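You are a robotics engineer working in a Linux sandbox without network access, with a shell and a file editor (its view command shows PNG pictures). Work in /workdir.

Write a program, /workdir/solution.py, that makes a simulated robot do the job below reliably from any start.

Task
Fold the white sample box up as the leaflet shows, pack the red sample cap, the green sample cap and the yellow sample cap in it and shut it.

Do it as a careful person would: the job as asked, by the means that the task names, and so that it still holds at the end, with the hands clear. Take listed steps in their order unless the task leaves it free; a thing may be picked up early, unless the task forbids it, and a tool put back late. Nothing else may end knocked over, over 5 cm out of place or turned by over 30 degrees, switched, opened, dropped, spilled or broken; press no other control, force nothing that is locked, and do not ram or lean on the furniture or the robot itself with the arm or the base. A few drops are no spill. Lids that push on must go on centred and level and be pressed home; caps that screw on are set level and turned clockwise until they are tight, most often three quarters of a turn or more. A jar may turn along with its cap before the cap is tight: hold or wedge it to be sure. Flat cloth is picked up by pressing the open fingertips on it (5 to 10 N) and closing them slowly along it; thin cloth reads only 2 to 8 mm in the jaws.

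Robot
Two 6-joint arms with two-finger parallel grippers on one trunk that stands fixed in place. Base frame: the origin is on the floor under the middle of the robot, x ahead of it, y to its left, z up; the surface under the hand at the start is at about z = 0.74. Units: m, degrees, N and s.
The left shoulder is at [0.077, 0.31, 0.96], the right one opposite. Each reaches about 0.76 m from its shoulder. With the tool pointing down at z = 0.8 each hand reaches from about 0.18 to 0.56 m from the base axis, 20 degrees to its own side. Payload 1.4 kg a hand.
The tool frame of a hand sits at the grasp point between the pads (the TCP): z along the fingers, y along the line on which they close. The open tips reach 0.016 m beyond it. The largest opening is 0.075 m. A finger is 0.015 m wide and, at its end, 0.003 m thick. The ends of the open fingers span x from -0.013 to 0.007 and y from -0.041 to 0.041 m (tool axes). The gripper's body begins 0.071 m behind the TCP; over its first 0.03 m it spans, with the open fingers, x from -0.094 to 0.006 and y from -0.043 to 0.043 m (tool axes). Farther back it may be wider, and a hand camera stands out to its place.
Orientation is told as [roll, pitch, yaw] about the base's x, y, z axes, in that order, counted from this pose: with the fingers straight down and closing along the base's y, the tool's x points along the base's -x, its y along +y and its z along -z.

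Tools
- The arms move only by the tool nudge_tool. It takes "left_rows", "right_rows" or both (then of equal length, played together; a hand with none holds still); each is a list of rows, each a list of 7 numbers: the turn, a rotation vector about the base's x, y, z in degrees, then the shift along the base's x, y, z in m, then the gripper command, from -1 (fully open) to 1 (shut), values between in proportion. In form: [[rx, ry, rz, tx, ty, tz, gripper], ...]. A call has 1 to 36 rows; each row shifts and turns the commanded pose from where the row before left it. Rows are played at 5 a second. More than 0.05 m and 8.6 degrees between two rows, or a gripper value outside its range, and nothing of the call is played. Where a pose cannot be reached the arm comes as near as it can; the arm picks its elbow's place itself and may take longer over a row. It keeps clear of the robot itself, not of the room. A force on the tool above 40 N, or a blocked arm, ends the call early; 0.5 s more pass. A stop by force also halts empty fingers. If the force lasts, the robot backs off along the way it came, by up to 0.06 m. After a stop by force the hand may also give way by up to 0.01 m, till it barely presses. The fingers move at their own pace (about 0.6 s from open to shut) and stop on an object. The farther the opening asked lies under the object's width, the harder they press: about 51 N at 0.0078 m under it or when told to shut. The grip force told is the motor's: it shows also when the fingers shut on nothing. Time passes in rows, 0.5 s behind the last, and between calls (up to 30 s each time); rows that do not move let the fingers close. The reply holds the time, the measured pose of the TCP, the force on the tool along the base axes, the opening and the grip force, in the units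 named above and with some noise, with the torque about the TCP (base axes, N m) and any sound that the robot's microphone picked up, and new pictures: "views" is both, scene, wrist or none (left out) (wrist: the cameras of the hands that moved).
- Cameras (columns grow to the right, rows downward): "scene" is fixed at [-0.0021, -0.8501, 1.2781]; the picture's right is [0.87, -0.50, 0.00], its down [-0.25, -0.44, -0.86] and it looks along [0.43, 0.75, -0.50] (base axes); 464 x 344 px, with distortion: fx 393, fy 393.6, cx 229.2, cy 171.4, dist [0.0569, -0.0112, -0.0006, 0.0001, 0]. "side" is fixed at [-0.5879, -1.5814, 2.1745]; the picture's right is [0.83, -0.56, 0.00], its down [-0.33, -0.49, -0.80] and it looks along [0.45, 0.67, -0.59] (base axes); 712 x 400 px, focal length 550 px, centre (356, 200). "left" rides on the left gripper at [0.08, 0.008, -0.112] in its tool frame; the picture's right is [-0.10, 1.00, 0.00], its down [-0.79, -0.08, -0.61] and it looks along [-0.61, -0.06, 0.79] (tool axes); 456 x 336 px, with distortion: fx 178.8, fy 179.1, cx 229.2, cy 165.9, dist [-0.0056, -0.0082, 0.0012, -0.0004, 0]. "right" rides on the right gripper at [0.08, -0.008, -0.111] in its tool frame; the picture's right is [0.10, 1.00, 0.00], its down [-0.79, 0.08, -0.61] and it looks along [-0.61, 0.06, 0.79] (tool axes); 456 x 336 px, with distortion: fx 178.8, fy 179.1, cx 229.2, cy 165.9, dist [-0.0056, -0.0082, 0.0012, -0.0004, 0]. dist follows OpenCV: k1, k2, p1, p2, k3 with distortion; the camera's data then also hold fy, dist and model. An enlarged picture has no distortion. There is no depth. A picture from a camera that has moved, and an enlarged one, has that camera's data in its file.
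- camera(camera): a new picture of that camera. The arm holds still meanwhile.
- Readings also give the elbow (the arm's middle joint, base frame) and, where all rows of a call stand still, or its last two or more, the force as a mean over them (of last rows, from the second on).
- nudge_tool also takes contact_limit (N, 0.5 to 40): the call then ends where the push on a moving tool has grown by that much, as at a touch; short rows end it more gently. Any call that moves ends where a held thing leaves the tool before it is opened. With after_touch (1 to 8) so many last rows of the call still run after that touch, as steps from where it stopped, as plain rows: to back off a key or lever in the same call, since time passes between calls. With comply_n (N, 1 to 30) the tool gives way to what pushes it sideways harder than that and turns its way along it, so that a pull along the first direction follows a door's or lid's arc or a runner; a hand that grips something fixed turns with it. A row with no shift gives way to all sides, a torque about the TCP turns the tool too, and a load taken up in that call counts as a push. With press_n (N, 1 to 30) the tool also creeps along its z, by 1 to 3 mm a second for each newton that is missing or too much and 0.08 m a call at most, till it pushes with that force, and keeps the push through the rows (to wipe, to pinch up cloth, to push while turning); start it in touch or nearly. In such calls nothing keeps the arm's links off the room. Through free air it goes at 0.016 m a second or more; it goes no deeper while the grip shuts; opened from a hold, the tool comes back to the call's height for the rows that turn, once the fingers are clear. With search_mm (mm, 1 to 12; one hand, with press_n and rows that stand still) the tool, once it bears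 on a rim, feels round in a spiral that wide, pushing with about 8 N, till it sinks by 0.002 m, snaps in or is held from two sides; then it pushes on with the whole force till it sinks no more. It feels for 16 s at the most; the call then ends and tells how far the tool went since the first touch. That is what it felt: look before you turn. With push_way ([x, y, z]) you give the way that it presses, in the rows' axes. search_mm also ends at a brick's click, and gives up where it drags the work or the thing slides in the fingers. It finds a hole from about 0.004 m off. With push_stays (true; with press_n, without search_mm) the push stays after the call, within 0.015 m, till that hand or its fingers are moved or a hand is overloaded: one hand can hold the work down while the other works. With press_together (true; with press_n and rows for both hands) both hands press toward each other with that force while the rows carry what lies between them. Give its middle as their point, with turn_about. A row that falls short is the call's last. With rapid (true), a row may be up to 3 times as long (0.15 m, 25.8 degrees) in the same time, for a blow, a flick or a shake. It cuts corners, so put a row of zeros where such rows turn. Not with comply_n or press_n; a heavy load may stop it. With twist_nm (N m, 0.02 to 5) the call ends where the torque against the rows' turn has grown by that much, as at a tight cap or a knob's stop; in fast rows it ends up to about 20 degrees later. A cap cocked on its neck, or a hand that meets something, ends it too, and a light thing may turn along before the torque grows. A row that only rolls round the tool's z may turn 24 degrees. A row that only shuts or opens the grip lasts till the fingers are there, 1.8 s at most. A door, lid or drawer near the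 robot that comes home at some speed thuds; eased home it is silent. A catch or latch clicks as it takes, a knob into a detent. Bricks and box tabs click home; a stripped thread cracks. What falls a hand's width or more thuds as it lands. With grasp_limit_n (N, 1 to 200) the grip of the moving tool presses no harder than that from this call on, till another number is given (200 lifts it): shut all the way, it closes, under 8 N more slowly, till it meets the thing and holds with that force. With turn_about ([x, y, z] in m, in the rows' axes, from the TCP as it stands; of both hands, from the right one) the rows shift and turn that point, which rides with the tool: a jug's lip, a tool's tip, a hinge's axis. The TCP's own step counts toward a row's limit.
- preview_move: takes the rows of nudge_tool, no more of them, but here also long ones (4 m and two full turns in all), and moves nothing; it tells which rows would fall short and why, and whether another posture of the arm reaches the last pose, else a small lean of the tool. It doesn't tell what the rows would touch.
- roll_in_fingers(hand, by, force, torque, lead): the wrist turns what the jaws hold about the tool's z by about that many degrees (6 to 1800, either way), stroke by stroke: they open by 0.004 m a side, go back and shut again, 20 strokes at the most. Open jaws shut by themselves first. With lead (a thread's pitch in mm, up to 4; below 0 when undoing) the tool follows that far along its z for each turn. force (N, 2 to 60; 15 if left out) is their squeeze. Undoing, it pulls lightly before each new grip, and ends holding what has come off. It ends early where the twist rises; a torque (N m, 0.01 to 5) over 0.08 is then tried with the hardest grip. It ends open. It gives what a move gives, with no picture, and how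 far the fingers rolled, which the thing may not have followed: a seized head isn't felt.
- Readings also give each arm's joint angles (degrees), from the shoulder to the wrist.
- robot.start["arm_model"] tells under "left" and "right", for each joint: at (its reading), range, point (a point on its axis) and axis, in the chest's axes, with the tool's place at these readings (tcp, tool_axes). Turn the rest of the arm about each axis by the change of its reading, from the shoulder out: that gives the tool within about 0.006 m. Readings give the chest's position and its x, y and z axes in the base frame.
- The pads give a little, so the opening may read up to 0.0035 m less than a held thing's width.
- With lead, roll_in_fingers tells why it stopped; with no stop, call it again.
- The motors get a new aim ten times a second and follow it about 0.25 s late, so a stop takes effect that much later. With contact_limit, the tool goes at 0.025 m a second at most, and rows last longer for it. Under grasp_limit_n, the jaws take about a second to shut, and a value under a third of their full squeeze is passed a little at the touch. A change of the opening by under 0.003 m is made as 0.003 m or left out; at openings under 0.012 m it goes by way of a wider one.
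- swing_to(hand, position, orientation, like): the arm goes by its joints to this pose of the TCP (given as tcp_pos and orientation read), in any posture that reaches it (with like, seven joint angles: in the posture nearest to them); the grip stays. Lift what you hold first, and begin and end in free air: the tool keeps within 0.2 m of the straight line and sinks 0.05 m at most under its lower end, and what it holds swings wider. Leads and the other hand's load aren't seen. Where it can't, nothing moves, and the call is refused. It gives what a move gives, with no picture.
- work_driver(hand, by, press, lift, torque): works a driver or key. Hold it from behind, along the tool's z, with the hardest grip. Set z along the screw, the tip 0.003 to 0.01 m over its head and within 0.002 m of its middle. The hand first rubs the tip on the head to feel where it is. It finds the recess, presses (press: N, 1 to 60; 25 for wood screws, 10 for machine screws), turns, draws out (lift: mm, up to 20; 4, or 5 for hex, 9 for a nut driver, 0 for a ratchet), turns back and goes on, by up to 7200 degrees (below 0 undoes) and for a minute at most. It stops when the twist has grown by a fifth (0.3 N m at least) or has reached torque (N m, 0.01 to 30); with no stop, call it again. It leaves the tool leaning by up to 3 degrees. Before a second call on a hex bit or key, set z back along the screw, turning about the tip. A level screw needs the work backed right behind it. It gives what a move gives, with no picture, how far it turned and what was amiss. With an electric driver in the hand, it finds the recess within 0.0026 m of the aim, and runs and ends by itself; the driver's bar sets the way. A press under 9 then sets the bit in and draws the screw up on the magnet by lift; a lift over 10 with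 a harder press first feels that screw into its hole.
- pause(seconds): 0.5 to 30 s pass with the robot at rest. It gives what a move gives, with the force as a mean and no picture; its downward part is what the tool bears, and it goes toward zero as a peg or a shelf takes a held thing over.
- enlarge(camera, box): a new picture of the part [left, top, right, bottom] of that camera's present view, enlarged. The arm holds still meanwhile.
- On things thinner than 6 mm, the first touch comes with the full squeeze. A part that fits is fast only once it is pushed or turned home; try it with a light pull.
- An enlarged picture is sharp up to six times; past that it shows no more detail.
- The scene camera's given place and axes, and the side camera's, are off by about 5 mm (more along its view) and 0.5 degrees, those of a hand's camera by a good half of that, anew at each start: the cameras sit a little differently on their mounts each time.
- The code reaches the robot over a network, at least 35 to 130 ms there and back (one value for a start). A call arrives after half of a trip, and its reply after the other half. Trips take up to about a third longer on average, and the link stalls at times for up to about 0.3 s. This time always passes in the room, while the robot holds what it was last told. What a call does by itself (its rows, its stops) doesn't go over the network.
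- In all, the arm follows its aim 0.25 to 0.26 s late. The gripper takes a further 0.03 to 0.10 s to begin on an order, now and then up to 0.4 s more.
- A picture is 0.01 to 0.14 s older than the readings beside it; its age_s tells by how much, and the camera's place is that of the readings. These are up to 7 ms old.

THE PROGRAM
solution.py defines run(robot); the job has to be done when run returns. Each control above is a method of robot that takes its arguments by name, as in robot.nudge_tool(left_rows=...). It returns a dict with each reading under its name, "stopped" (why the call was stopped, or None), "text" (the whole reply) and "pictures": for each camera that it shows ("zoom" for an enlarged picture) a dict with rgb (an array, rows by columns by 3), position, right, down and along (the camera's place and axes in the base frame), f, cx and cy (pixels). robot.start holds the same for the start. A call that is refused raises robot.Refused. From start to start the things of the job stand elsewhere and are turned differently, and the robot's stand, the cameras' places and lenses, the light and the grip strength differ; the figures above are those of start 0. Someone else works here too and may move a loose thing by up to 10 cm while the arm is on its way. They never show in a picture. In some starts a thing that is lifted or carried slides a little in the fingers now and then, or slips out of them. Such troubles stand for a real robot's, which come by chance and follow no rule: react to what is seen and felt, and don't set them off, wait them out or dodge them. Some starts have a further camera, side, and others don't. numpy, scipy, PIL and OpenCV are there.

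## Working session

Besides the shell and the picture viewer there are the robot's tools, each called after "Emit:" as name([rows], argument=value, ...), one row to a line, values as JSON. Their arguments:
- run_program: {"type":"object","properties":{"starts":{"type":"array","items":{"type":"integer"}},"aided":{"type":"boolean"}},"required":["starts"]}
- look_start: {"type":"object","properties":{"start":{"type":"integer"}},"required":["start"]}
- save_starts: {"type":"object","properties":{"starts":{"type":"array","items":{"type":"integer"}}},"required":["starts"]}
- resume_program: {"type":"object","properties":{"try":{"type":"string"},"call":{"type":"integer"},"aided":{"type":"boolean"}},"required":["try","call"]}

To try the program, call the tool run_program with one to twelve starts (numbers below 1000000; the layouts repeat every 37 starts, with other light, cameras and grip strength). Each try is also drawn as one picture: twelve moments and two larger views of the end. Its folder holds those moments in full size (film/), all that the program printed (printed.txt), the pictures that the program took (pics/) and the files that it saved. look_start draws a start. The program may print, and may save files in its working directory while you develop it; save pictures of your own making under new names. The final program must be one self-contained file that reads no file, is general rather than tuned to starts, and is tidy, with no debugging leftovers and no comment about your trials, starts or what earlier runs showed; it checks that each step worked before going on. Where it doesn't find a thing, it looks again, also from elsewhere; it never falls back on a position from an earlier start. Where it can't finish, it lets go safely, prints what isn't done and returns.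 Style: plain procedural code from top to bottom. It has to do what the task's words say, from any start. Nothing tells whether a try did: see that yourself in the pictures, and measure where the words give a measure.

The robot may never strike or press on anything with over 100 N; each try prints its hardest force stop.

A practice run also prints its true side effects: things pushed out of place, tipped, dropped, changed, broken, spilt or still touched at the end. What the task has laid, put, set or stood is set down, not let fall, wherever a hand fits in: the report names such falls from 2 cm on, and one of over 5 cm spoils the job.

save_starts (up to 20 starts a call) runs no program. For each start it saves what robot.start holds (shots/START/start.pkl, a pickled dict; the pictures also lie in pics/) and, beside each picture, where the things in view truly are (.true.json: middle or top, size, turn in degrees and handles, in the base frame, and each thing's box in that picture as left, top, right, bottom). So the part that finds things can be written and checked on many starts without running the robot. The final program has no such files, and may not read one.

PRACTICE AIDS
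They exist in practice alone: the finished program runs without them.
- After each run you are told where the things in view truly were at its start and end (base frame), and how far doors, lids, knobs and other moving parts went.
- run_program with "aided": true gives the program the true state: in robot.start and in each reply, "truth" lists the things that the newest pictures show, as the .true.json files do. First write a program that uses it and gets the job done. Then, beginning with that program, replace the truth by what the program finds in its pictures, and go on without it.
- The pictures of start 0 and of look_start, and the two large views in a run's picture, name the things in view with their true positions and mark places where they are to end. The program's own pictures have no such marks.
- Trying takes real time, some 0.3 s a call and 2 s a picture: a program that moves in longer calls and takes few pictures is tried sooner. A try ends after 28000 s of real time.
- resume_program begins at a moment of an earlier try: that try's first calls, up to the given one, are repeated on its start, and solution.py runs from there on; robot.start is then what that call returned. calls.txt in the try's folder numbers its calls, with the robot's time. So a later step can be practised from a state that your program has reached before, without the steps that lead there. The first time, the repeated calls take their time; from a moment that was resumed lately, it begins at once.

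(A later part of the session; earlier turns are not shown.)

View /workdir/pics/all0.png

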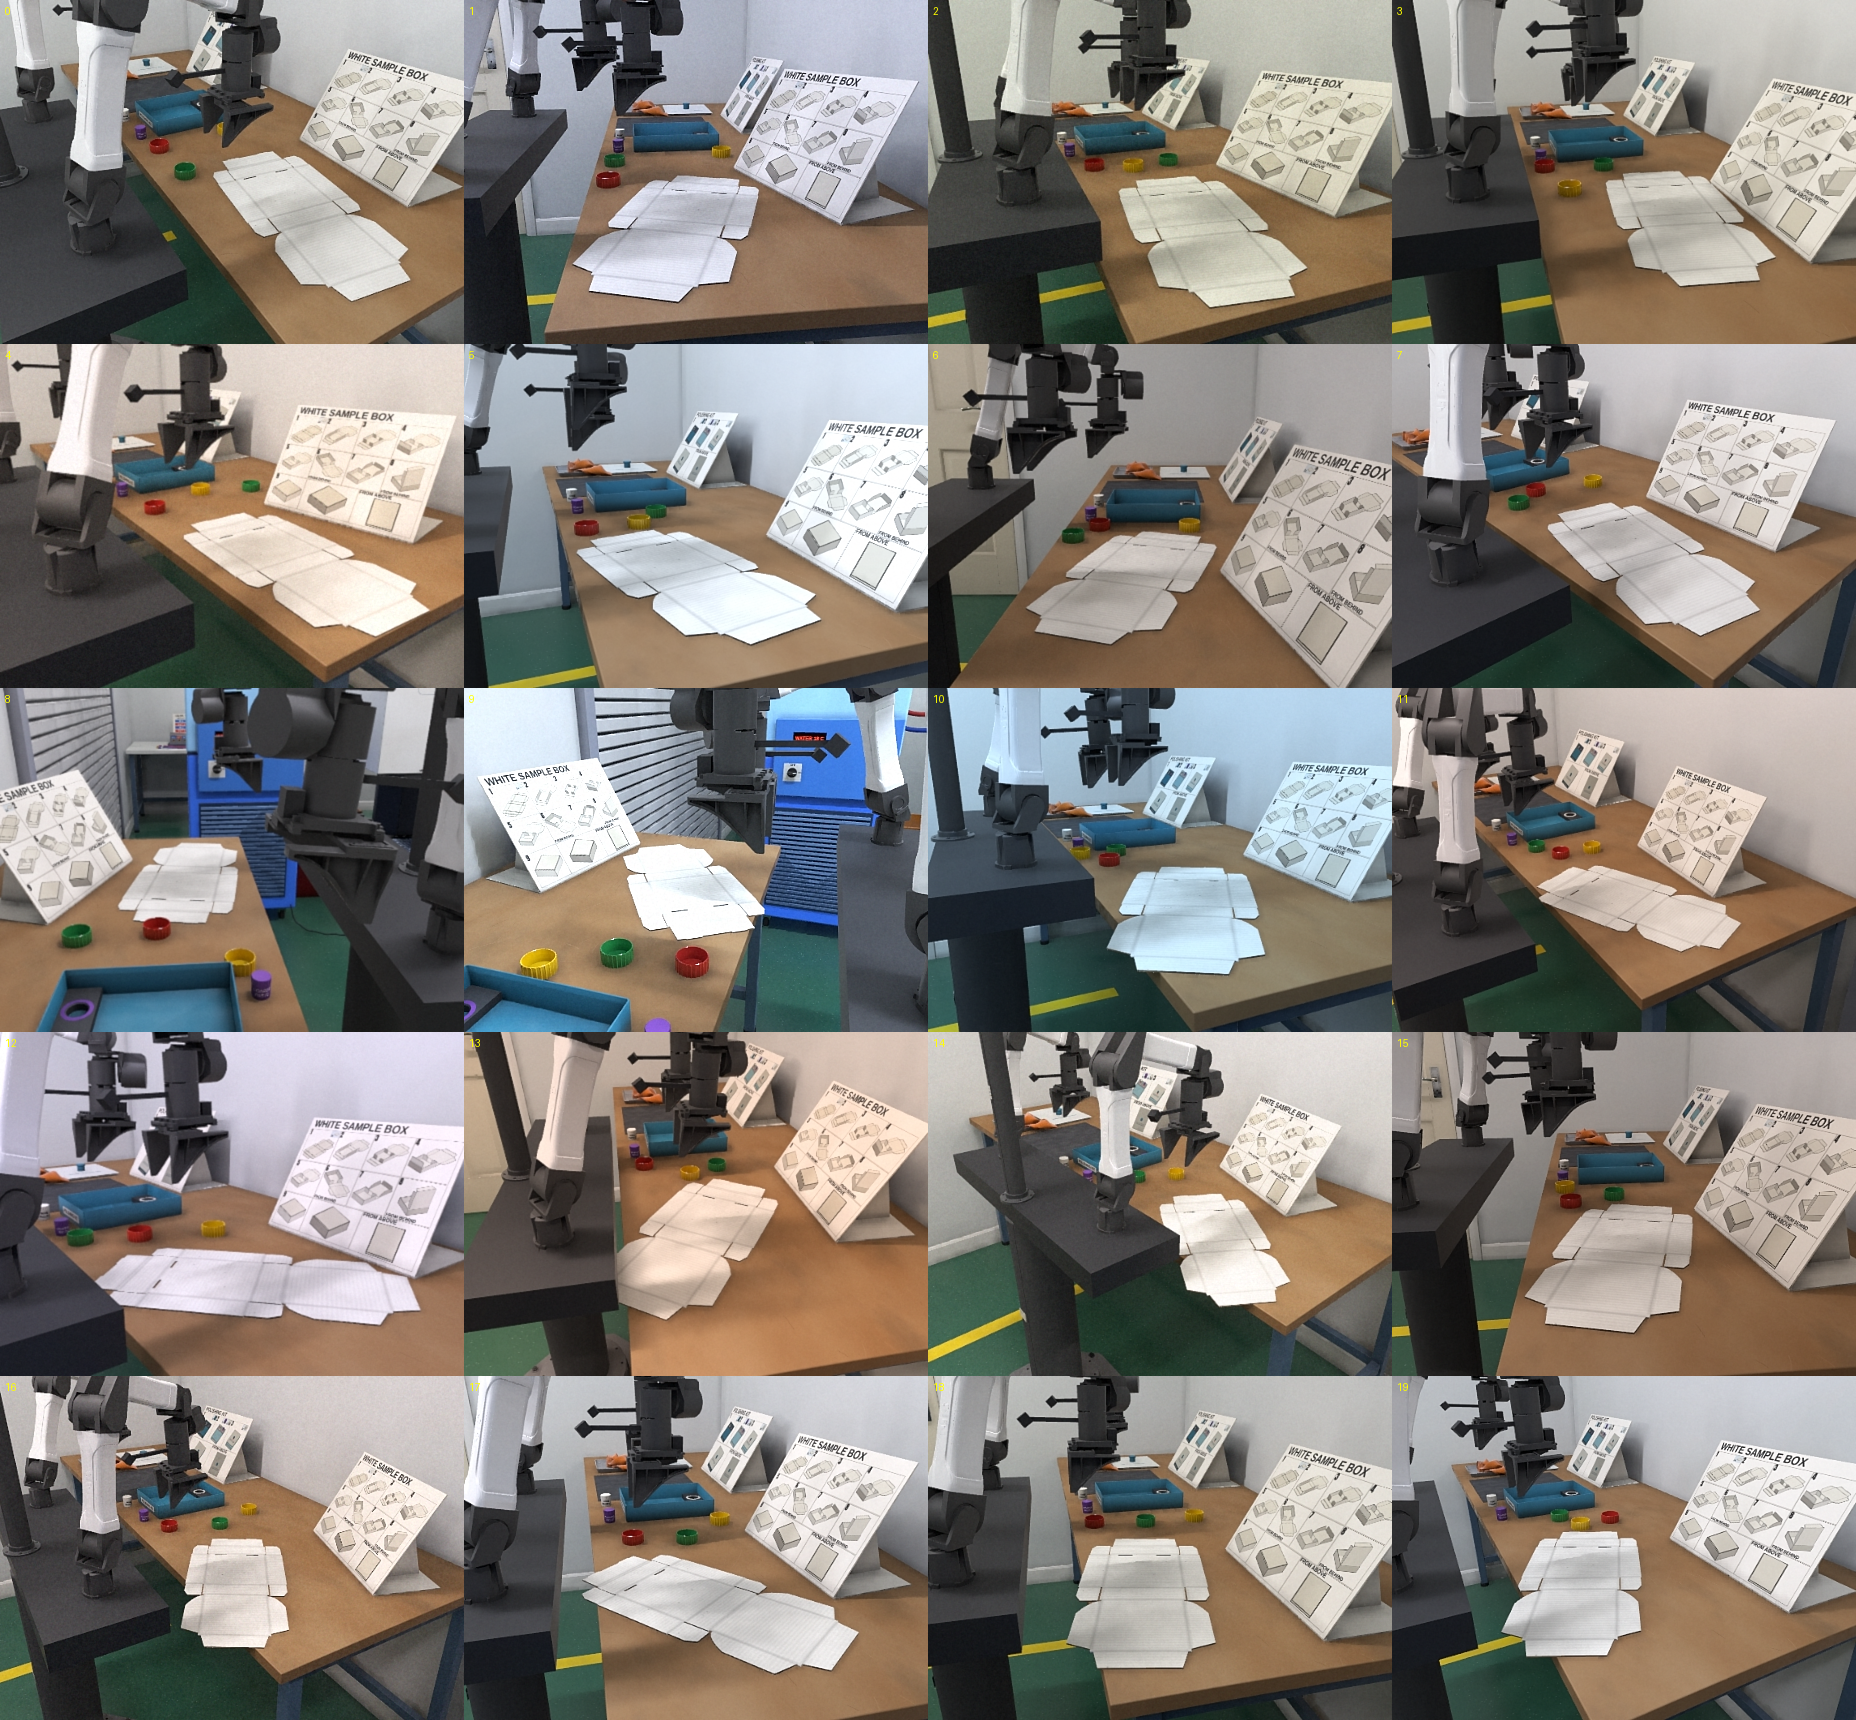

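View /workdir/pics/all1.png

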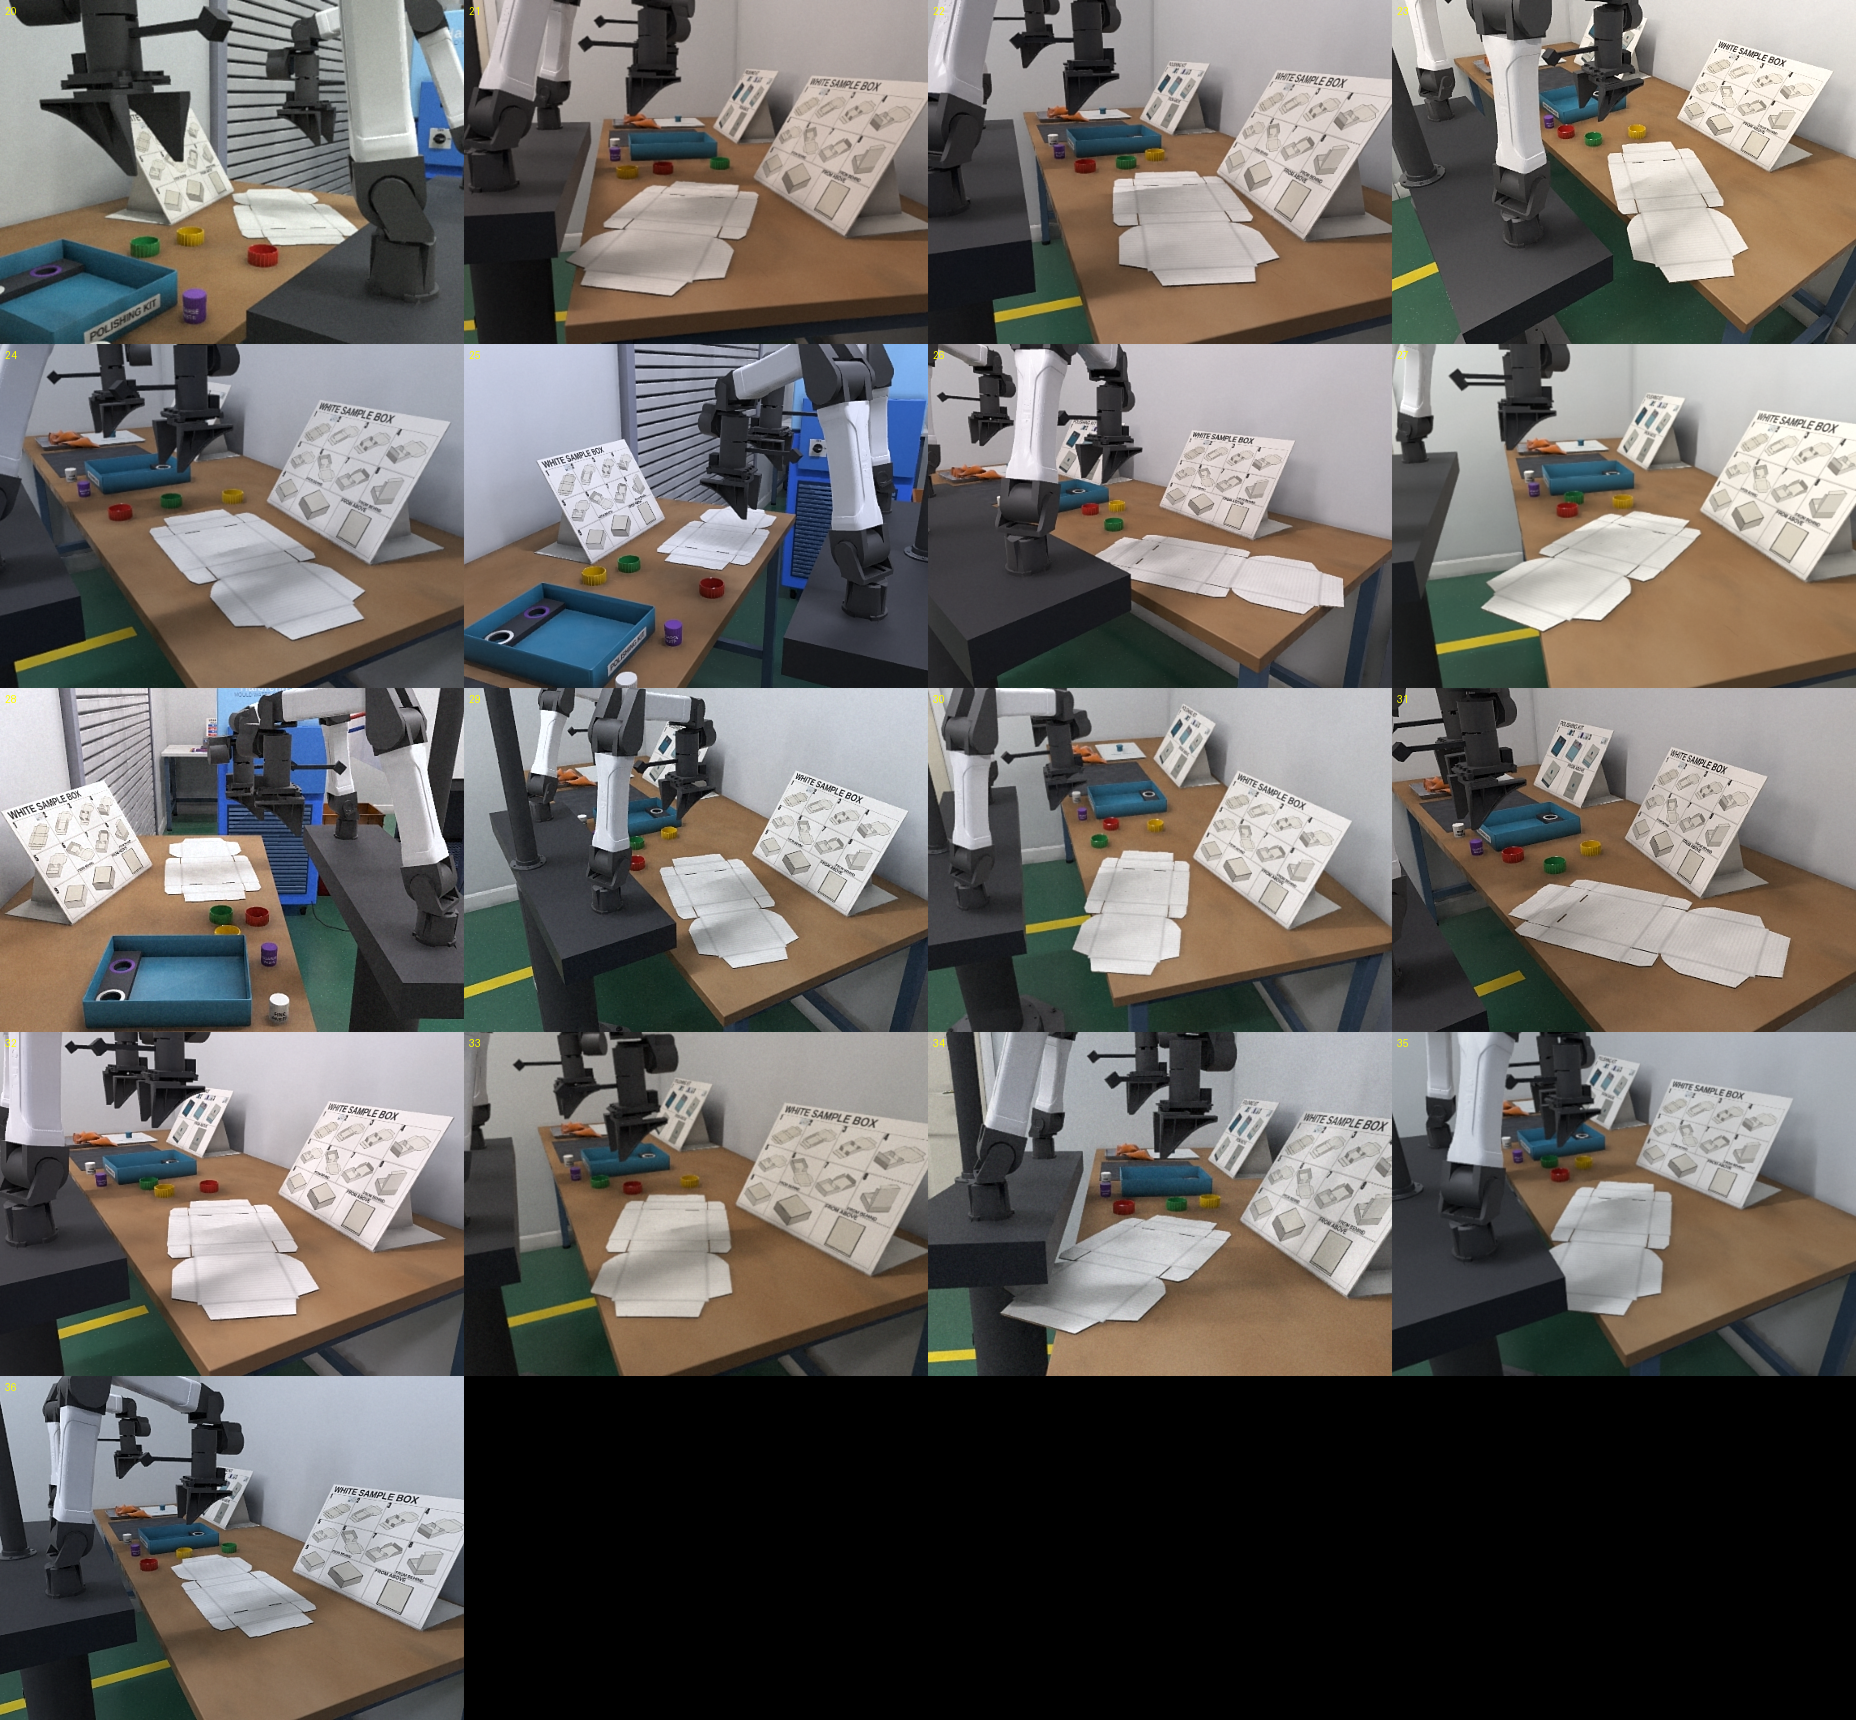

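```bash
cd /workdir; pip list 2>/dev/null | head -40; which gcc g++ cc; python3 -c "
import json,glob,pickle,numpy as np
from collections import defaultdict
D=defaultdict(lambda: defaultdict(list))
for s in range(37):
    th={}
    for f in glob.glob(f'shots/{s}/pics/*.true.json'):
        for t in json.load(open(f))['things']: th[t['name']]=t
    b=th['white sample box']; c=np.array(b['centre'])
    # yaw from far panel
    far=[t for n,t in th.items() if n.endswith('back wall')]+[t for n,t in th.items() if n.endswith('box lid')]
    fr=[t for n,t in th.items() if n.endswith('inner wall')]
    if far and fr:
        d=np.array(far[-1]['centre'])-np.array(fr[0]['centre']); a=np.arctan2(d[1],d[0])-np.pi/2
    else: a=np.radians(b['yaw'])
    R=np.array([[np.cos(a),-np.sin(a),0],[np.sin(a),np.cos(a),0],[0,0,1]])
    for n,t in th.items():
        if 'white sample box' in n:
            for k in ('centre','pivot','top'):
                if k in t: D[n][k].append((np.array(t[k])-c)@R)
            if 'handles' in t: D[n]['h'].append((np.array(t['handles'][0])-c)@R)
    st=pickle.load(open(f'shots/{s}/start.pkl','rb'))
    p=st['pictures']
    print(s,len(th),th.get('purple paste jar',{}).get('centre'),'scene',p['scene']['position'].round(2),round(p['scene']['f']),p['scene']['rgb'].shape,'L',st['left_tcp_pos'],'R',st['right_tcp_pos'],p['right']['f'],p['right']['rgb'].shape[:2],[n for n in th if 'sample' not in n and 'jar' not in n])
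for n in sorted(D):
    print(n,{k:(np.mean(v,0)[:2]*1000).round(1).tolist() for k,v in D[n].items()},len(D[n]['centre']))
"
```

```text
0 16 [0.335, 0.295, 0.759] scene [-0.   -0.85  1.28] 393 (344, 464, 3) L [0.2702, 0.449, 0.9869] R [0.3373, -0.2051, 0.9525] 178.8 (336, 456) []
1 16 [0.335, 0.295, 0.759] scene [ 0.4  -1.1   1.09] 440 (344, 464, 3) L [0.2661, 0.0592, 0.9808] R [0.3598, -0.1631, 0.952] 178.8 (336, 456) []
2 16 [0.235, 0.345, 0.759] scene [ 0.05 -0.99  1.1 ] 424 (344, 464, 3) L [0.3551, 0.1738, 0.9528] R [0.305, -0.1363, 0.9824] 178.8 (336, 456) ['teal box']
3 16 [0.235, 0.245, 0.759] scene [ 0.11 -1.03  1.13] 430 (344, 464, 3) L [0.3094, 0.1232, 0.9524] R [0.2907, -0.1632, 1.0067] 178.8 (336, 456) ['teal box']
4 16 [0.385, 0.395, 0.759] scene [-0.06 -0.82  1.14] 431 (344, 464, 3) L [0.2479, 0.4776, 0.9879] R [0.3227, -0.0868, 0.9526] 178.8 (336, 456) []
5 16 [0.335, 0.245, 0.759] scene [ 0.22 -1.08  1.06] 460 (344, 464, 3) L [0.3193, 0.0962, 0.9532] R [0.302, -0.1408, 1.0146] 178.8 (336, 456) ['teal box']
6 16 [0.335, 0.395, 0.759] scene [ 0.56 -0.91  1.11] 460 (344, 464, 3) L [0.355, 0.3456, 0.9522] R [0.2728, -0.0237, 0.977] 178.8 (336, 456) ['teal box']
7 16 [0.335, 0.295, 0.759] scene [-0.1  -0.84  1.18] 403 (344, 464, 3) L [0.3112, 0.117, 0.9863] R [0.3103, -0.1224, 0.9515] 178.8 (336, 456) []
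8 16 [0.335, 0.245, 0.759] scene [0.45 0.89 1.22] 460 (344, 464, 3) L [0.2756, 0.4419, 1.0171] R [0.2913, -0.1635, 1.0217] 178.8 (336, 456) ['teal box']
9 16 [0.385, 0.345, 0.759] scene [0.21 0.73 1.17] 413 (344, 464, 3) L [0.2873, 0.1707, 0.9971] R [0.3122, -0.1194, 0.9528] 178.8 (336, 456) []
10 16 [0.285, 0.245, 0.759] scene [ 0.   -1.08  1.06] 443 (344, 464, 3) L [0.2703, 0.0418, 0.9717] R [0.2829, -0.1772, 0.9937] 178.8 (336, 456) []
11 16 [0.385, 0.345, 0.759] scene [-0.08 -1.14  1.36] 460 (344, 464, 3) L [0.3215, 0.5305, 0.9513] R [0.2627, -0.0796, 1.0194] 178.8 (336, 456) ['teal box']
12 16 [0.285, 0.245, 0.759] scene [-0.   -0.87  1.09] 460 (344, 464, 3) L [0.3141, 0.1129, 0.9527] R [0.348, -0.1846, 0.9522] 178.8 (336, 456) []
13 16 [0.235, 0.345, 0.759] scene [ 0.19 -0.91  1.26] 387 (344, 464, 3) L [0.3319, 0.2149, 0.9519] R [0.3132, -0.1149, 0.9532] 178.8 (336, 456) []
14 16 [0.285, 0.195, 0.759] scene [-0.46 -1.12  1.41] 460 (344, 464, 3) L [0.3006, 0.3978, 0.9492] R [0.2846, -0.2743, 0.9759] 178.8 (336, 456) ['teal box']
15 16 [0.335, 0.245, 0.759] scene [ 0.38 -1.07  1.1 ] 424 (344, 464, 3) L [0.2691, 0.0491, 0.9527] R [0.3285, -0.2184, 0.9863] 178.8 (336, 456) []
16 16 [0.385, 0.295, 0.759] scene [-0.14 -1.18  1.38] 460 (344, 464, 3) L [0.3337, 0.5168, 0.9521] R [0.3022, -0.1371, 0.9726] 178.8 (336, 456) ['teal box']
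17 16 [0.285, 0.345, 0.759] scene [ 0.23 -0.96  1.18] 452 (344, 464, 3) L [0.3473, 0.1857, 0.9522] R [0.3103, -0.1235, 0.9526] 178.8 (336, 456) []
18 16 [0.335, 0.395, 0.759] scene [ 0.22 -0.98  1.16] 429 (344, 464, 3) L [0.3359, 0.2072, 0.9734] R [0.2674, -0.0548, 0.9518] 178.8 (336, 456) []
19 16 [0.335, 0.295, 0.759] scene [ 0.14 -0.93  1.15] 377 (344, 464, 3) L [0.3237, 0.5272, 0.9516] R [0.3076, -0.1239, 0.9511] 178.8 (336, 456) []
20 16 [0.335, 0.295, 0.759] scene [-0.05  0.77  1.06] 460 (344, 464, 3) L [0.2855, 0.4231, 0.9928] R [0.3773, -0.2472, 0.952] 178.8 (336, 456) []
21 16 None scene [ 0.24 -1.    1.05] 449 (344, 464, 3) L [0.298, 0.1509, 1.0093] R [0.2692, -0.0493, 0.9528] 178.8 (336, 456) []
22 16 [0.285, 0.395, 0.759] scene [ 0.15 -0.87  1.06] 419 (344, 464, 3) L [0.2118, 0.5082, 1.0184] R [0.2722, -0.0116, 0.9506] 178.8 (336, 456) []
23 16 [0.385, 0.295, 0.759] scene [-0.08 -0.79  1.3 ] 355 (344, 464, 3) L [0.2701, 0.4518, 1.0197] R [0.2899, -0.1645, 0.9968] 178.8 (336, 456) []
24 16 [0.335, 0.345, 0.759] scene [ 0.07 -0.95  1.15] 460 (344, 464, 3) L [0.3565, 0.1704, 0.9528] R [0.3817, -0.1952, 0.9515] 178.8 (336, 456) []
25 16 [0.385, 0.345, 0.759] scene [0.06 1.03 1.23] 460 (344, 464, 3) L [0.312, 0.116, 0.9527] R [0.2981, -0.1504, 1.0051] 178.8 (336, 456) []
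26 16 [0.335, 0.295, 0.759] scene [-0.19 -0.85  1.12] 380 (344, 464, 3) L [0.2718, 0.4495, 0.9813] R [0.3095, -0.1252, 0.9527] 178.8 (336, 456) ['teal box']
27 16 [0.385, 0.245, 0.759] scene [ 0.3  -1.03  1.12] 416 (344, 464, 3) L [0.3092, 0.1279, 0.9526] R [0.3122, -0.1201, 0.9747] 178.8 (336, 456) []
28 16 [0.335, 0.195, 0.759] scene [0.43 1.01 1.27] 460 (344, 464, 3) L [0.27, 0.0366, 0.994] R [0.3202, -0.233, 0.9517] 178.8 (336, 456) []
29 16 [0.235, 0.295, 0.759] scene [-0.21 -1.15  1.41] 460 (344, 464, 3) L [0.3313, 0.5182, 0.9521] R [0.2953, -0.1557, 0.998] 178.8 (336, 456) ['teal box']
30 16 [0.385, 0.345, 0.759] scene [ 0.22 -1.24  1.46] 460 (344, 464, 3) L [0.2573, 0.4696, 1.0105] R [0.2605, -0.0831, 1.0022] 178.8 (336, 456) []
31 15 [0.385, 0.345, 0.759] scene [ 0.06 -0.89  1.23] 460 (344, 464, 3) L [0.2972, 0.1509, 1.0007] R [0.2619, -0.0785, 0.9884] 178.8 (336, 456) []
32 16 [0.285, 0.345, 0.759] scene [ 0.05 -0.93  1.1 ] 399 (344, 464, 3) L [0.2985, 0.1516, 1.0151] R [0.2983, -0.1499, 1.0068] 178.8 (336, 456) []
33 16 [0.335, 0.245, 0.759] scene [ 0.21 -1.03  1.14] 388 (344, 464, 3) L [0.3108, 0.1162, 0.982] R [0.3696, -0.257, 0.9513] 178.8 (336, 456) []
34 16 None scene [ 0.26 -1.03  1.07] 448 (344, 464, 3) L [0.3065, 0.1328, 1.009] R [0.3478, -0.1855, 0.9512] 178.8 (336, 456) []
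35 16 [0.285, 0.395, 0.759] scene [ 0.03 -0.87  1.2 ] 379 (344, 464, 3) L [0.3286, 0.2176, 0.9504] R [0.2713, -0.0392, 0.9513] 178.8 (336, 456) []
36 16 [0.285, 0.245, 0.759] scene [ 0.08 -1.    1.13] 350 (344, 464, 3) L [0.279, 0.4386, 1.0173] R [0.324, -0.2262, 0.9727] 178.8 (336, 456) []
white sample box {'centre': [0.0, 0.0]} 37
white sample box back wall {'centre': [-0.1, 117.2], 'pivot': [-0.1, 91.6]} 35
white sample box front wall {'centre': [-0.1, -117.4], 'pivot': [-0.0, -91.7]} 36
white sample box inner wall {'centre': [-0.1, -174.7], 'pivot': [-0.1, -149.6], 'h': [-0.0, -191.8]} 29
white sample box inside {'top': [-0.1, 1.6]} 0
white sample box left back ear {'centre': [-112.3, 116.8], 'pivot': [-113.0, 88.2], 'h': [-102.1, 138.5]} 11
white sample box left front ear {'centre': [-112.1, -117.8], 'pivot': [-112.8, -88.3], 'h': [-101.7, -140.5]} 14
white sample box left lid wing {'centre': [-102.2, 232.6], 'pivot': [-82.1, 229.3], 'h': [-117.0, 244.3]} 3
white sample box left side {'centre': [-112.3, -0.2], 'pivot': [-86.6, -0.2]} 24
white sample box lid {'centre': [-0.2, 229.2], 'pivot': [-0.1, 142.6]} 20
white sample box lid flap {'centre': [-1.9, 336.7], 'pivot': [-1.8, 316.2], 'h': [-2.3, 350.9]} 1
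white sample box right back ear {'centre': [111.7, 116.8], 'pivot': [112.6, 88.2], 'h': [107.5, 138.7]} 36
white sample box right front ear {'centre': [111.9, -117.4], 'pivot': [112.8, -88.2], 'h': [107.6, -140.2]} 36
white sample box right lid wing {'centre': [101.8, 232.5], 'pivot': [81.8, 229.3], 'h': [116.8, 244.3]} 27
white sample box right side {'centre': [112.0, 0.0], 'pivot': [86.3, 0.1]} 37
white sample box wall top {'centre': [-0.1, -146.3], 'pivot': [-0.0, -142.6]} 34which: no gcc in (/usr/local/sbin:/usr/local/bin:/usr/sbin:/usr/bin:/sbin:/bin)
which: no g++ in (/usr/local/sbin:/usr/local/bin:/usr/sbin:/usr/bin:/sbin:/bin)
which: no cc in (/usr/local/sbin:/usr/local/bin:/usr/sbin:/usr/bin:/sbin:/bin)
```

```bash
cd /workdir; python3 -c "
import importlib
for m in ['mujoco','numba','matplotlib','scipy','cv2','skimage','sklearn','torch','trimesh','shapely']:
    try: print(m,importlib.import_module(m).__version__)
    except Exception as e: print(m,'no')
import pickle
for s in range(0,37,4):
    st=pickle.load(open(f'shots/{s}/start.pkl','rb')); print(st['chest position'],st['chest axes'],st['pictures']['right']['dist'],st['pictures']['right']['cx'],st['pictures']['left']['cx'])
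"
mkdir -p dev; cat > dev/kin.py <<'E'
import numpy as np
from scipy.spatial.transform import Rotation as Rot
E
cat > solution.py <<'E'
import numpy as np, pickle, time
from scipy.spatial.transform import Rotation as Rot
R0=np.diag([-1.,1,-1])
def pose(r,h):
    return np.array(r[h+'_tcp_pos']), Rot.from_euler('xyz',r[h+'_orientation'],degrees=True).as_matrix()@R0
def show(tag,r,h='right'):
    print(tag,r['clock'],r[h+'_tcp_pos'],r[h+'_orientation'],r[h+'_contact_force'],r[h+'_gripper_width'],r[h+'_joint angles'],r['stopped'])
def run(robot):
    r=robot.start; show('start',r)
    for i in range(3):
        r=robot.nudge_tool(right_rows=[[0,0,0,0,0,0,-1]]*2); show('zero',r)
    print(r['text']); print(r.keys())
    for d in [(0.02,0,0),(0.02,0,0),(-0.02,0,0),(-0.02,0,0),(0,0.02,0),(0,-0.02,0),(0,0,-0.02),(0,0,-0.02),(0,0,0.02),(0,0,0.02),(0.002,0,0),(0.002,0,0),(0.002,0,0),(0.002,0,0),(0,0,-0.002),(0,0,-0.002),(0,0,-0.002),(0,0,-0.002)]:
        r=robot.nudge_tool(right_rows=[[0,0,0,*d,-1]]); show(str(d),r)
    r=robot.pause(seconds=2); show('pause',r)
    r=robot.nudge_tool(right_rows=[[0,0,0,0.01,0,-0.01,-1]]*10,views='both'); show('go',r)
    print(robot.preview_move(right_rows=[[0,0,0,0.3,0,0,-1]])['text'])
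    r=robot.nudge_tool(right_rows=[[0,0,0,0.0,0,-0.005,1]]*30,contact_limit=5,views='both'); show('touch',r); print(r['text'])
    for i in range(3):
        r=robot.nudge_tool(right_rows=[[0,0,0,0,0,0,1]]*3); show('zero',r)
    for i in range(8):
        r=robot.nudge_tool(right_rows=[[0,0,0,0,0,-0.002,1]]+[[0,0,0,0,0,0,1]]*2); show('down',r)
    r=robot.enlarge(camera='scene',box=[190,110,290,210])
    for i in range(12):
        r=robot.nudge_tool(right_rows=[[0,0,0,0,0,0.002,1]]+[[0,0,0,0,0,0,1]]*2); show('up',r)
E
```

```text
mujoco 3.10.0
numba no
matplotlib no
scipy 1.16.1
cv2 4.12.0
skimage no
sklearn no
torch no
trimesh no
shapely no
[0.0, 0.0002, 0.9599] [[1.0, -0.0004, 0.0], [0.0004, 1.0, 0.0], [0.0, 0.0, 1.0]] [-0.0056 -0.0082  0.0012 -0.0004  0.    ] 229.2 229.2
[0.0001, 0.0001, 0.96] [[1.0, -0.0004, 0.0], [0.0004, 1.0, 0.0], [0.0, 0.0, 1.0]] [-0.0056 -0.0082  0.0012 -0.0004  0.    ] 229.2 229.2
[-0.0001, -0.0001, 0.9601] [[1.0, -0.0004, 0.0], [0.0004, 1.0, 0.0], [0.0, 0.0, 1.0]] [-0.0056 -0.0082  0.0012 -0.0004  0.    ] 229.2 229.2
[0.0, -0.0, 0.9601] [[1.0, -0.0004, 0.0], [0.0004, 1.0, 0.0], [0.0, 0.0, 1.0]] [-0.0056 -0.0082  0.0012 -0.0004  0.    ] 229.2 229.2
[-0.0001, 0.0001, 0.96] [[1.0, -0.0004, 0.0], [0.0004, 1.0, 0.0], [0.0, 0.0, 1.0]] [-0.0056 -0.0082  0.0012 -0.0004  0.    ] 229.2 229.2
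[-0.0001, -0.0001, 0.9598] [[1.0, -0.0004, 0.0], [0.0004, 1.0, 0.0], [0.0, 0.0, 1.0]] [-0.0056 -0.0082  0.0012 -0.0004  0.    ] 229.2 229.2
[0.0, -0.0001, 0.96] [[1.0, -0.0004, 0.0], [0.0004, 1.0, 0.0], [0.0, 0.0, 1.0]] [-0.0056 -0.0082  0.0012 -0.0004  0.    ] 229.2 229.2
[0.0, 0.0, 0.96] [[1.0, -0.0004, 0.0], [0.0004, 1.0, 0.0], [0.0, 0.0, 1.0]] [-0.0056 -0.0082  0.0012 -0.0004  0.    ] 229.2 229.2
[-0.0001, 0.0, 0.9601] [[1.0, -0.0004, 0.0], [0.0004, 1.0, 0.0], [0.0, 0.0, 1.0]] [-0.0056 -0.0082  0.0012 -0.0004  0.    ] 229.2 229.2
[-0.0001, -0.0001, 0.9601] [[1.0, -0.0004, 0.0], [0.0004, 1.0, 0.0], [0.0, 0.0, 1.0]] [-0.0056 -0.0082  0.0012 -0.0004  0.    ] 229.2 229.2
```

Emit:
run_program(starts=[0], aided=true)

```text
start 0: the program ran to its end; ended at 54 s after 49 calls; force stops 0; side effects: none; picture: runs/004_start0/film.png
truly, at the start (base frame, m): white sample box middle [0.533, -0.187, 0.741], turned 173.0 degrees; red sample cap middle [0.353, 0.183, 0.753], turned 56.0 degrees; white sample box inside top [0.533, -0.189, 0.743], turned 173.0 degrees; green sample cap middle [0.356, 0.006, 0.753], turned -33.0 degrees; yellow sample cap middle [0.591, 0.193, 0.753], turned -134.0 degrees; white sample box right side middle [0.422, -0.173, 0.741], turned to 0.0 degrees (shut 90.0, open 0.0); white paste jar middle [0.335, 0.465, 0.759], turned -90.0 degrees; white sample box right back ear middle [0.407, -0.289, 0.741], turned to 0.0 degrees (shut 90.0, open 0.0); purple paste jar middle [0.335, 0.295, 0.759], turned -90.0 degrees; white sample box right front ear middle [0.438, -0.056, 0.741], turned to -0.0 degrees (shut 90.0, open 0.0); white sample box back wall middle [0.518, -0.304, 0.741], turned to -0.0 degrees (shut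 90.0, open 0.0); white sample box right lid wing middle [0.402, -0.405, 0.741], turned to 0.0 degrees (shut 90.0, open 0.0); white sample box front wall middle [0.549, -0.071, 0.741], turned to -0.0 degrees (shut 90.0, open 0.0); white sample box lid middle [0.504, -0.415, 0.741], turned to 0.0 degrees (shut 90.0, open 0.0); white sample box wall top middle [0.552, -0.042, 0.741], turned to -0.0 degrees (shut 90.0, open 0.0); white sample box inner wall middle [0.556, -0.014, 0.741], turned to 0.0 degrees (shut 90.0, open 0.0)
truly, at the end (base frame, m): white sample box middle [0.534, -0.187, 0.742], turned 173.0 degrees; red sample cap middle [0.353, 0.183, 0.753], turned 56.0 degrees; white sample box inside top [0.533, -0.189, 0.743], turned 173.0 degrees; green sample cap middle [0.356, 0.006, 0.753], turned -33.0 degrees; yellow sample cap middle [0.591, 0.193, 0.753], turned -134.0 degrees; white sample box right side middle [0.422, -0.173, 0.742], turned to 0.0 degrees (shut 90.0, open 0.0); white sample box right back ear middle [0.407, -0.289, 0.742], turned to 0.0 degrees (shut 90.0, open 0.0); white sample box back wall middle [0.518, -0.304, 0.742], turned to 0.0 degrees (shut 90.0, open 0.0); white sample box right front ear middle [0.438, -0.056, 0.742], turned to -0.0 degrees (shut 90.0, open 0.0); white sample box front wall middle [0.549, -0.071, 0.741], turned to -0.0 degrees (shut 90.0, open 0.0); white sample box wall top middle [0.552, -0.042, 0.741], turned to 0.0 degrees (shut 90.0, open 0.0); white sample box left side middle [0.645, -0.202, 0.741], turned to -0.0 degrees (shut 90.0, open 0.0); white sample box right lid wing middle [0.402, -0.405, 0.742], turned to 0.0 degrees (shut 90.0, open 0.0); white sample box left back ear middle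 [0.629, -0.318, 0.742], turned to 0.0 degrees (shut 90.0, open 0.0); white sample box lid middle [0.504, -0.415, 0.741], turned to -0.0 degrees (shut 90.0, open 0.0); white sample box inner wall middle [0.556, -0.014, 0.741], turned to 0.0 degrees (shut 90.0, open 0.0)
truly, parts that move: white sample box right side turns from 90 (shut) to 0 (open) degrees: 0 at the start, 0 to 0 on the way, 0 at the end; white sample box right back ear turns from 90 (shut) to 0 (open) degrees: 0 at the start, 0 to 0 on the way, 0 at the end; white sample box right front ear turns from 90 (shut) to 0 (open) degrees: -0 at the start, -0 to -0 on the way, -0 at the end; white sample box back wall turns from 90 (shut) to 0 (open) degrees: -0 at the start, -0 to -0 on the way, 0 at the end; white sample box right lid wing turns from 90 (shut) to 0 (open) degrees: 0 at the start, 0 to 0 on the way, 0 at the end; white sample box front wall turns from 90 (shut) to 0 (open) degrees: -0 at the start, -0 to -0 on the way, -0 at the end; white sample box lid turns from 90 (shut) to 0 (open) degrees: 0 at the start, 0 to 0 on the way, -0 at the end; white sample box wall top turns from 90 (shut) to 0 (open) degrees: -0 at the start, -0 to -0 on the way, 0 at the end
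30.5 [0.4453, -0.2051, 0.7603] [0.4, 0.1, 0.0] [0.2, 0.1, 1.0] 0.0 [12.3, 50.2, 0.0, 84.3, 45.6, 89.6, 12.3] None
down 31.6 [0.4461, -0.2052, 0.7591] [0.4, -0.1, -0.1] [-0.1, 0.2, 0.8] 0.0 [12.3, 50.2, 0.0, 84.5, 45.1, 89.6, 12.3] None
down 32.8 [0.4461, -0.205, 0.7589] [0.4, 0.0, 0.0] [-1.3, -0.4, 1.6] 0.0 [12.3, 50.4, 0.0, 84.2, 45.3, 89.6, 12.3] None
down 34.0 [0.4463, -0.2051, 0.7588] [0.4, 0.0, -0.1] [-0.2, -1.0, 2.2] 0.0 [12.3, 50.4, 0.0, 84.2, 45.3, 89.6, 12.3] None
down 35.1 [0.4463, -0.2052, 0.7586] [0.4, 0.0, -0.1] [-1.1, -0.6, 4.0] 0.0 [12.3, 50.4, 0.0, 84.2, 45.2, 89.6, 12.3] None
down 36.3 [0.4463, -0.2047, 0.7584] [0.4, 0.0, 0.0] [-0.2, 0.0, 3.4] 0.0 [12.3, 50.4, 0.0, 84.2, 45.2, 89.6, 12.3] None
down 37.4 [0.4462, -0.2044, 0.7583] [0.4, 0.0, 0.0] [-0.7, 0.0, 5.1] 0.0 [12.4, 50.4, 0.0, 84.2, 45.2, 89.6, 12.4] None
down 38.6 [0.4464, -0.205, 0.7582] [0.4, 0.0, -0.1] [-0.2, 0.2, 5.1] 0.0 [12.3, 50.5, 0.0, 84.2, 45.2, 89.6, 12.3] None
down 39.8 [0.4464, -0.2049, 0.7579] [0.4, 0.0, -0.1] [-0.4, 0.2, 7.2] 0.0 [12.3, 50.5, 0.0, 84.2, 45.2, 89.6, 12.3] None
up 41.0 [0.4464, -0.2051, 0.7581] [0.4, 0.0, -0.1] [0.8, 0.4, 6.1] 0.0 [12.3, 50.5, 0.0, 84.2, 45.2, 89.6, 12.3] None
up 42.2 [0.4462, -0.2056, 0.758] [0.4, 0.0, -0.1] [-0.2, -0.3, 4.2] 0.0 [12.2, 50.5, 0.0, 84.2, 45.2, 89.6, 12.3] None
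up 43.3 [0.4461, -0.2051, 0.7583] [0.4, 0.0, 0.0] [-0.4, -0.2, 4.7] 0.0 [12.3, 50.4, 0.0, 84.2, 45.3, 89.6, 12.3] None
up 44.5 [0.446, -0.2052, 0.7584] [0.4, 0.0, -0.1] [-1.7, -0.4, 2.9] 0.0 [12.3, 50.4, 0.0, 84.2, 45.3, 89.6, 12.3] None
up 45.7 [0.446, -0.2049, 0.7588] [0.4, 0.0, 0.0] [0.2, 0.1, 3.2] 0.0 [12.3, 50.4, 0.0, 84.2, 45.3, 89.6, 12.3] None
up 46.9 [0.446, -0.2051, 0.7589] [0.5, 0.0, -0.1] [-0.6, 0.7, 2.3] 0.0 [12.3, 50.3, 0.0, 84.2, 45.3, 89.6, 12.3] None
up 48.0 [0.4459, -0.2049, 0.7591] [0.5, 0.0, 0.0] [0.6, 0.4, 1.5] 0.0 [12.3, 50.3, 0.0, 84.2, 45.3, 89.6, 12.3] None
up 49.2 [0.4457, -0.2051, 0.7592] [0.4, 0.0, -0.1] [-1.0, -1.7, 0.6] 0.0 [12.3, 50.3, 0.0, 84.2, 45.4, 89.6, 12.3] None
up 50.4 [0.4455, -0.2046, 0.7594] [0.4, 0.1, 0.0] [0.1, 0.5, -0.3] 0.0 [12.3, 50.3, 0.0, 84.2, 45.4, 89.6, 12.3] None
up 51.5 [0.445, -0.2052, 0.7596] [0.4, 0.2, 0.0] [0.0, -0.3, -0.4] 0.0 [12.3, 50.3, 0.0, 84.2, 45.6, 89.6, 12.3] None
up 52.7 [0.4447, -0.2054, 0.7613] [0.4, 0.4, -0.1] [0.2, 0.0, -0.4] 0.0 [12.3, 50.1, 0.0, 84.1, 46.0, 89.6, 12.3] None
up 53.9 [0.4444, -0.2057, 0.763] [0.4, 0.4, -0.1] [0.6, -1.0, 0.0] 0.0 [12.3, 49.9, 0.0, 84.1, 46.3, 89.6, 12.3] None
```

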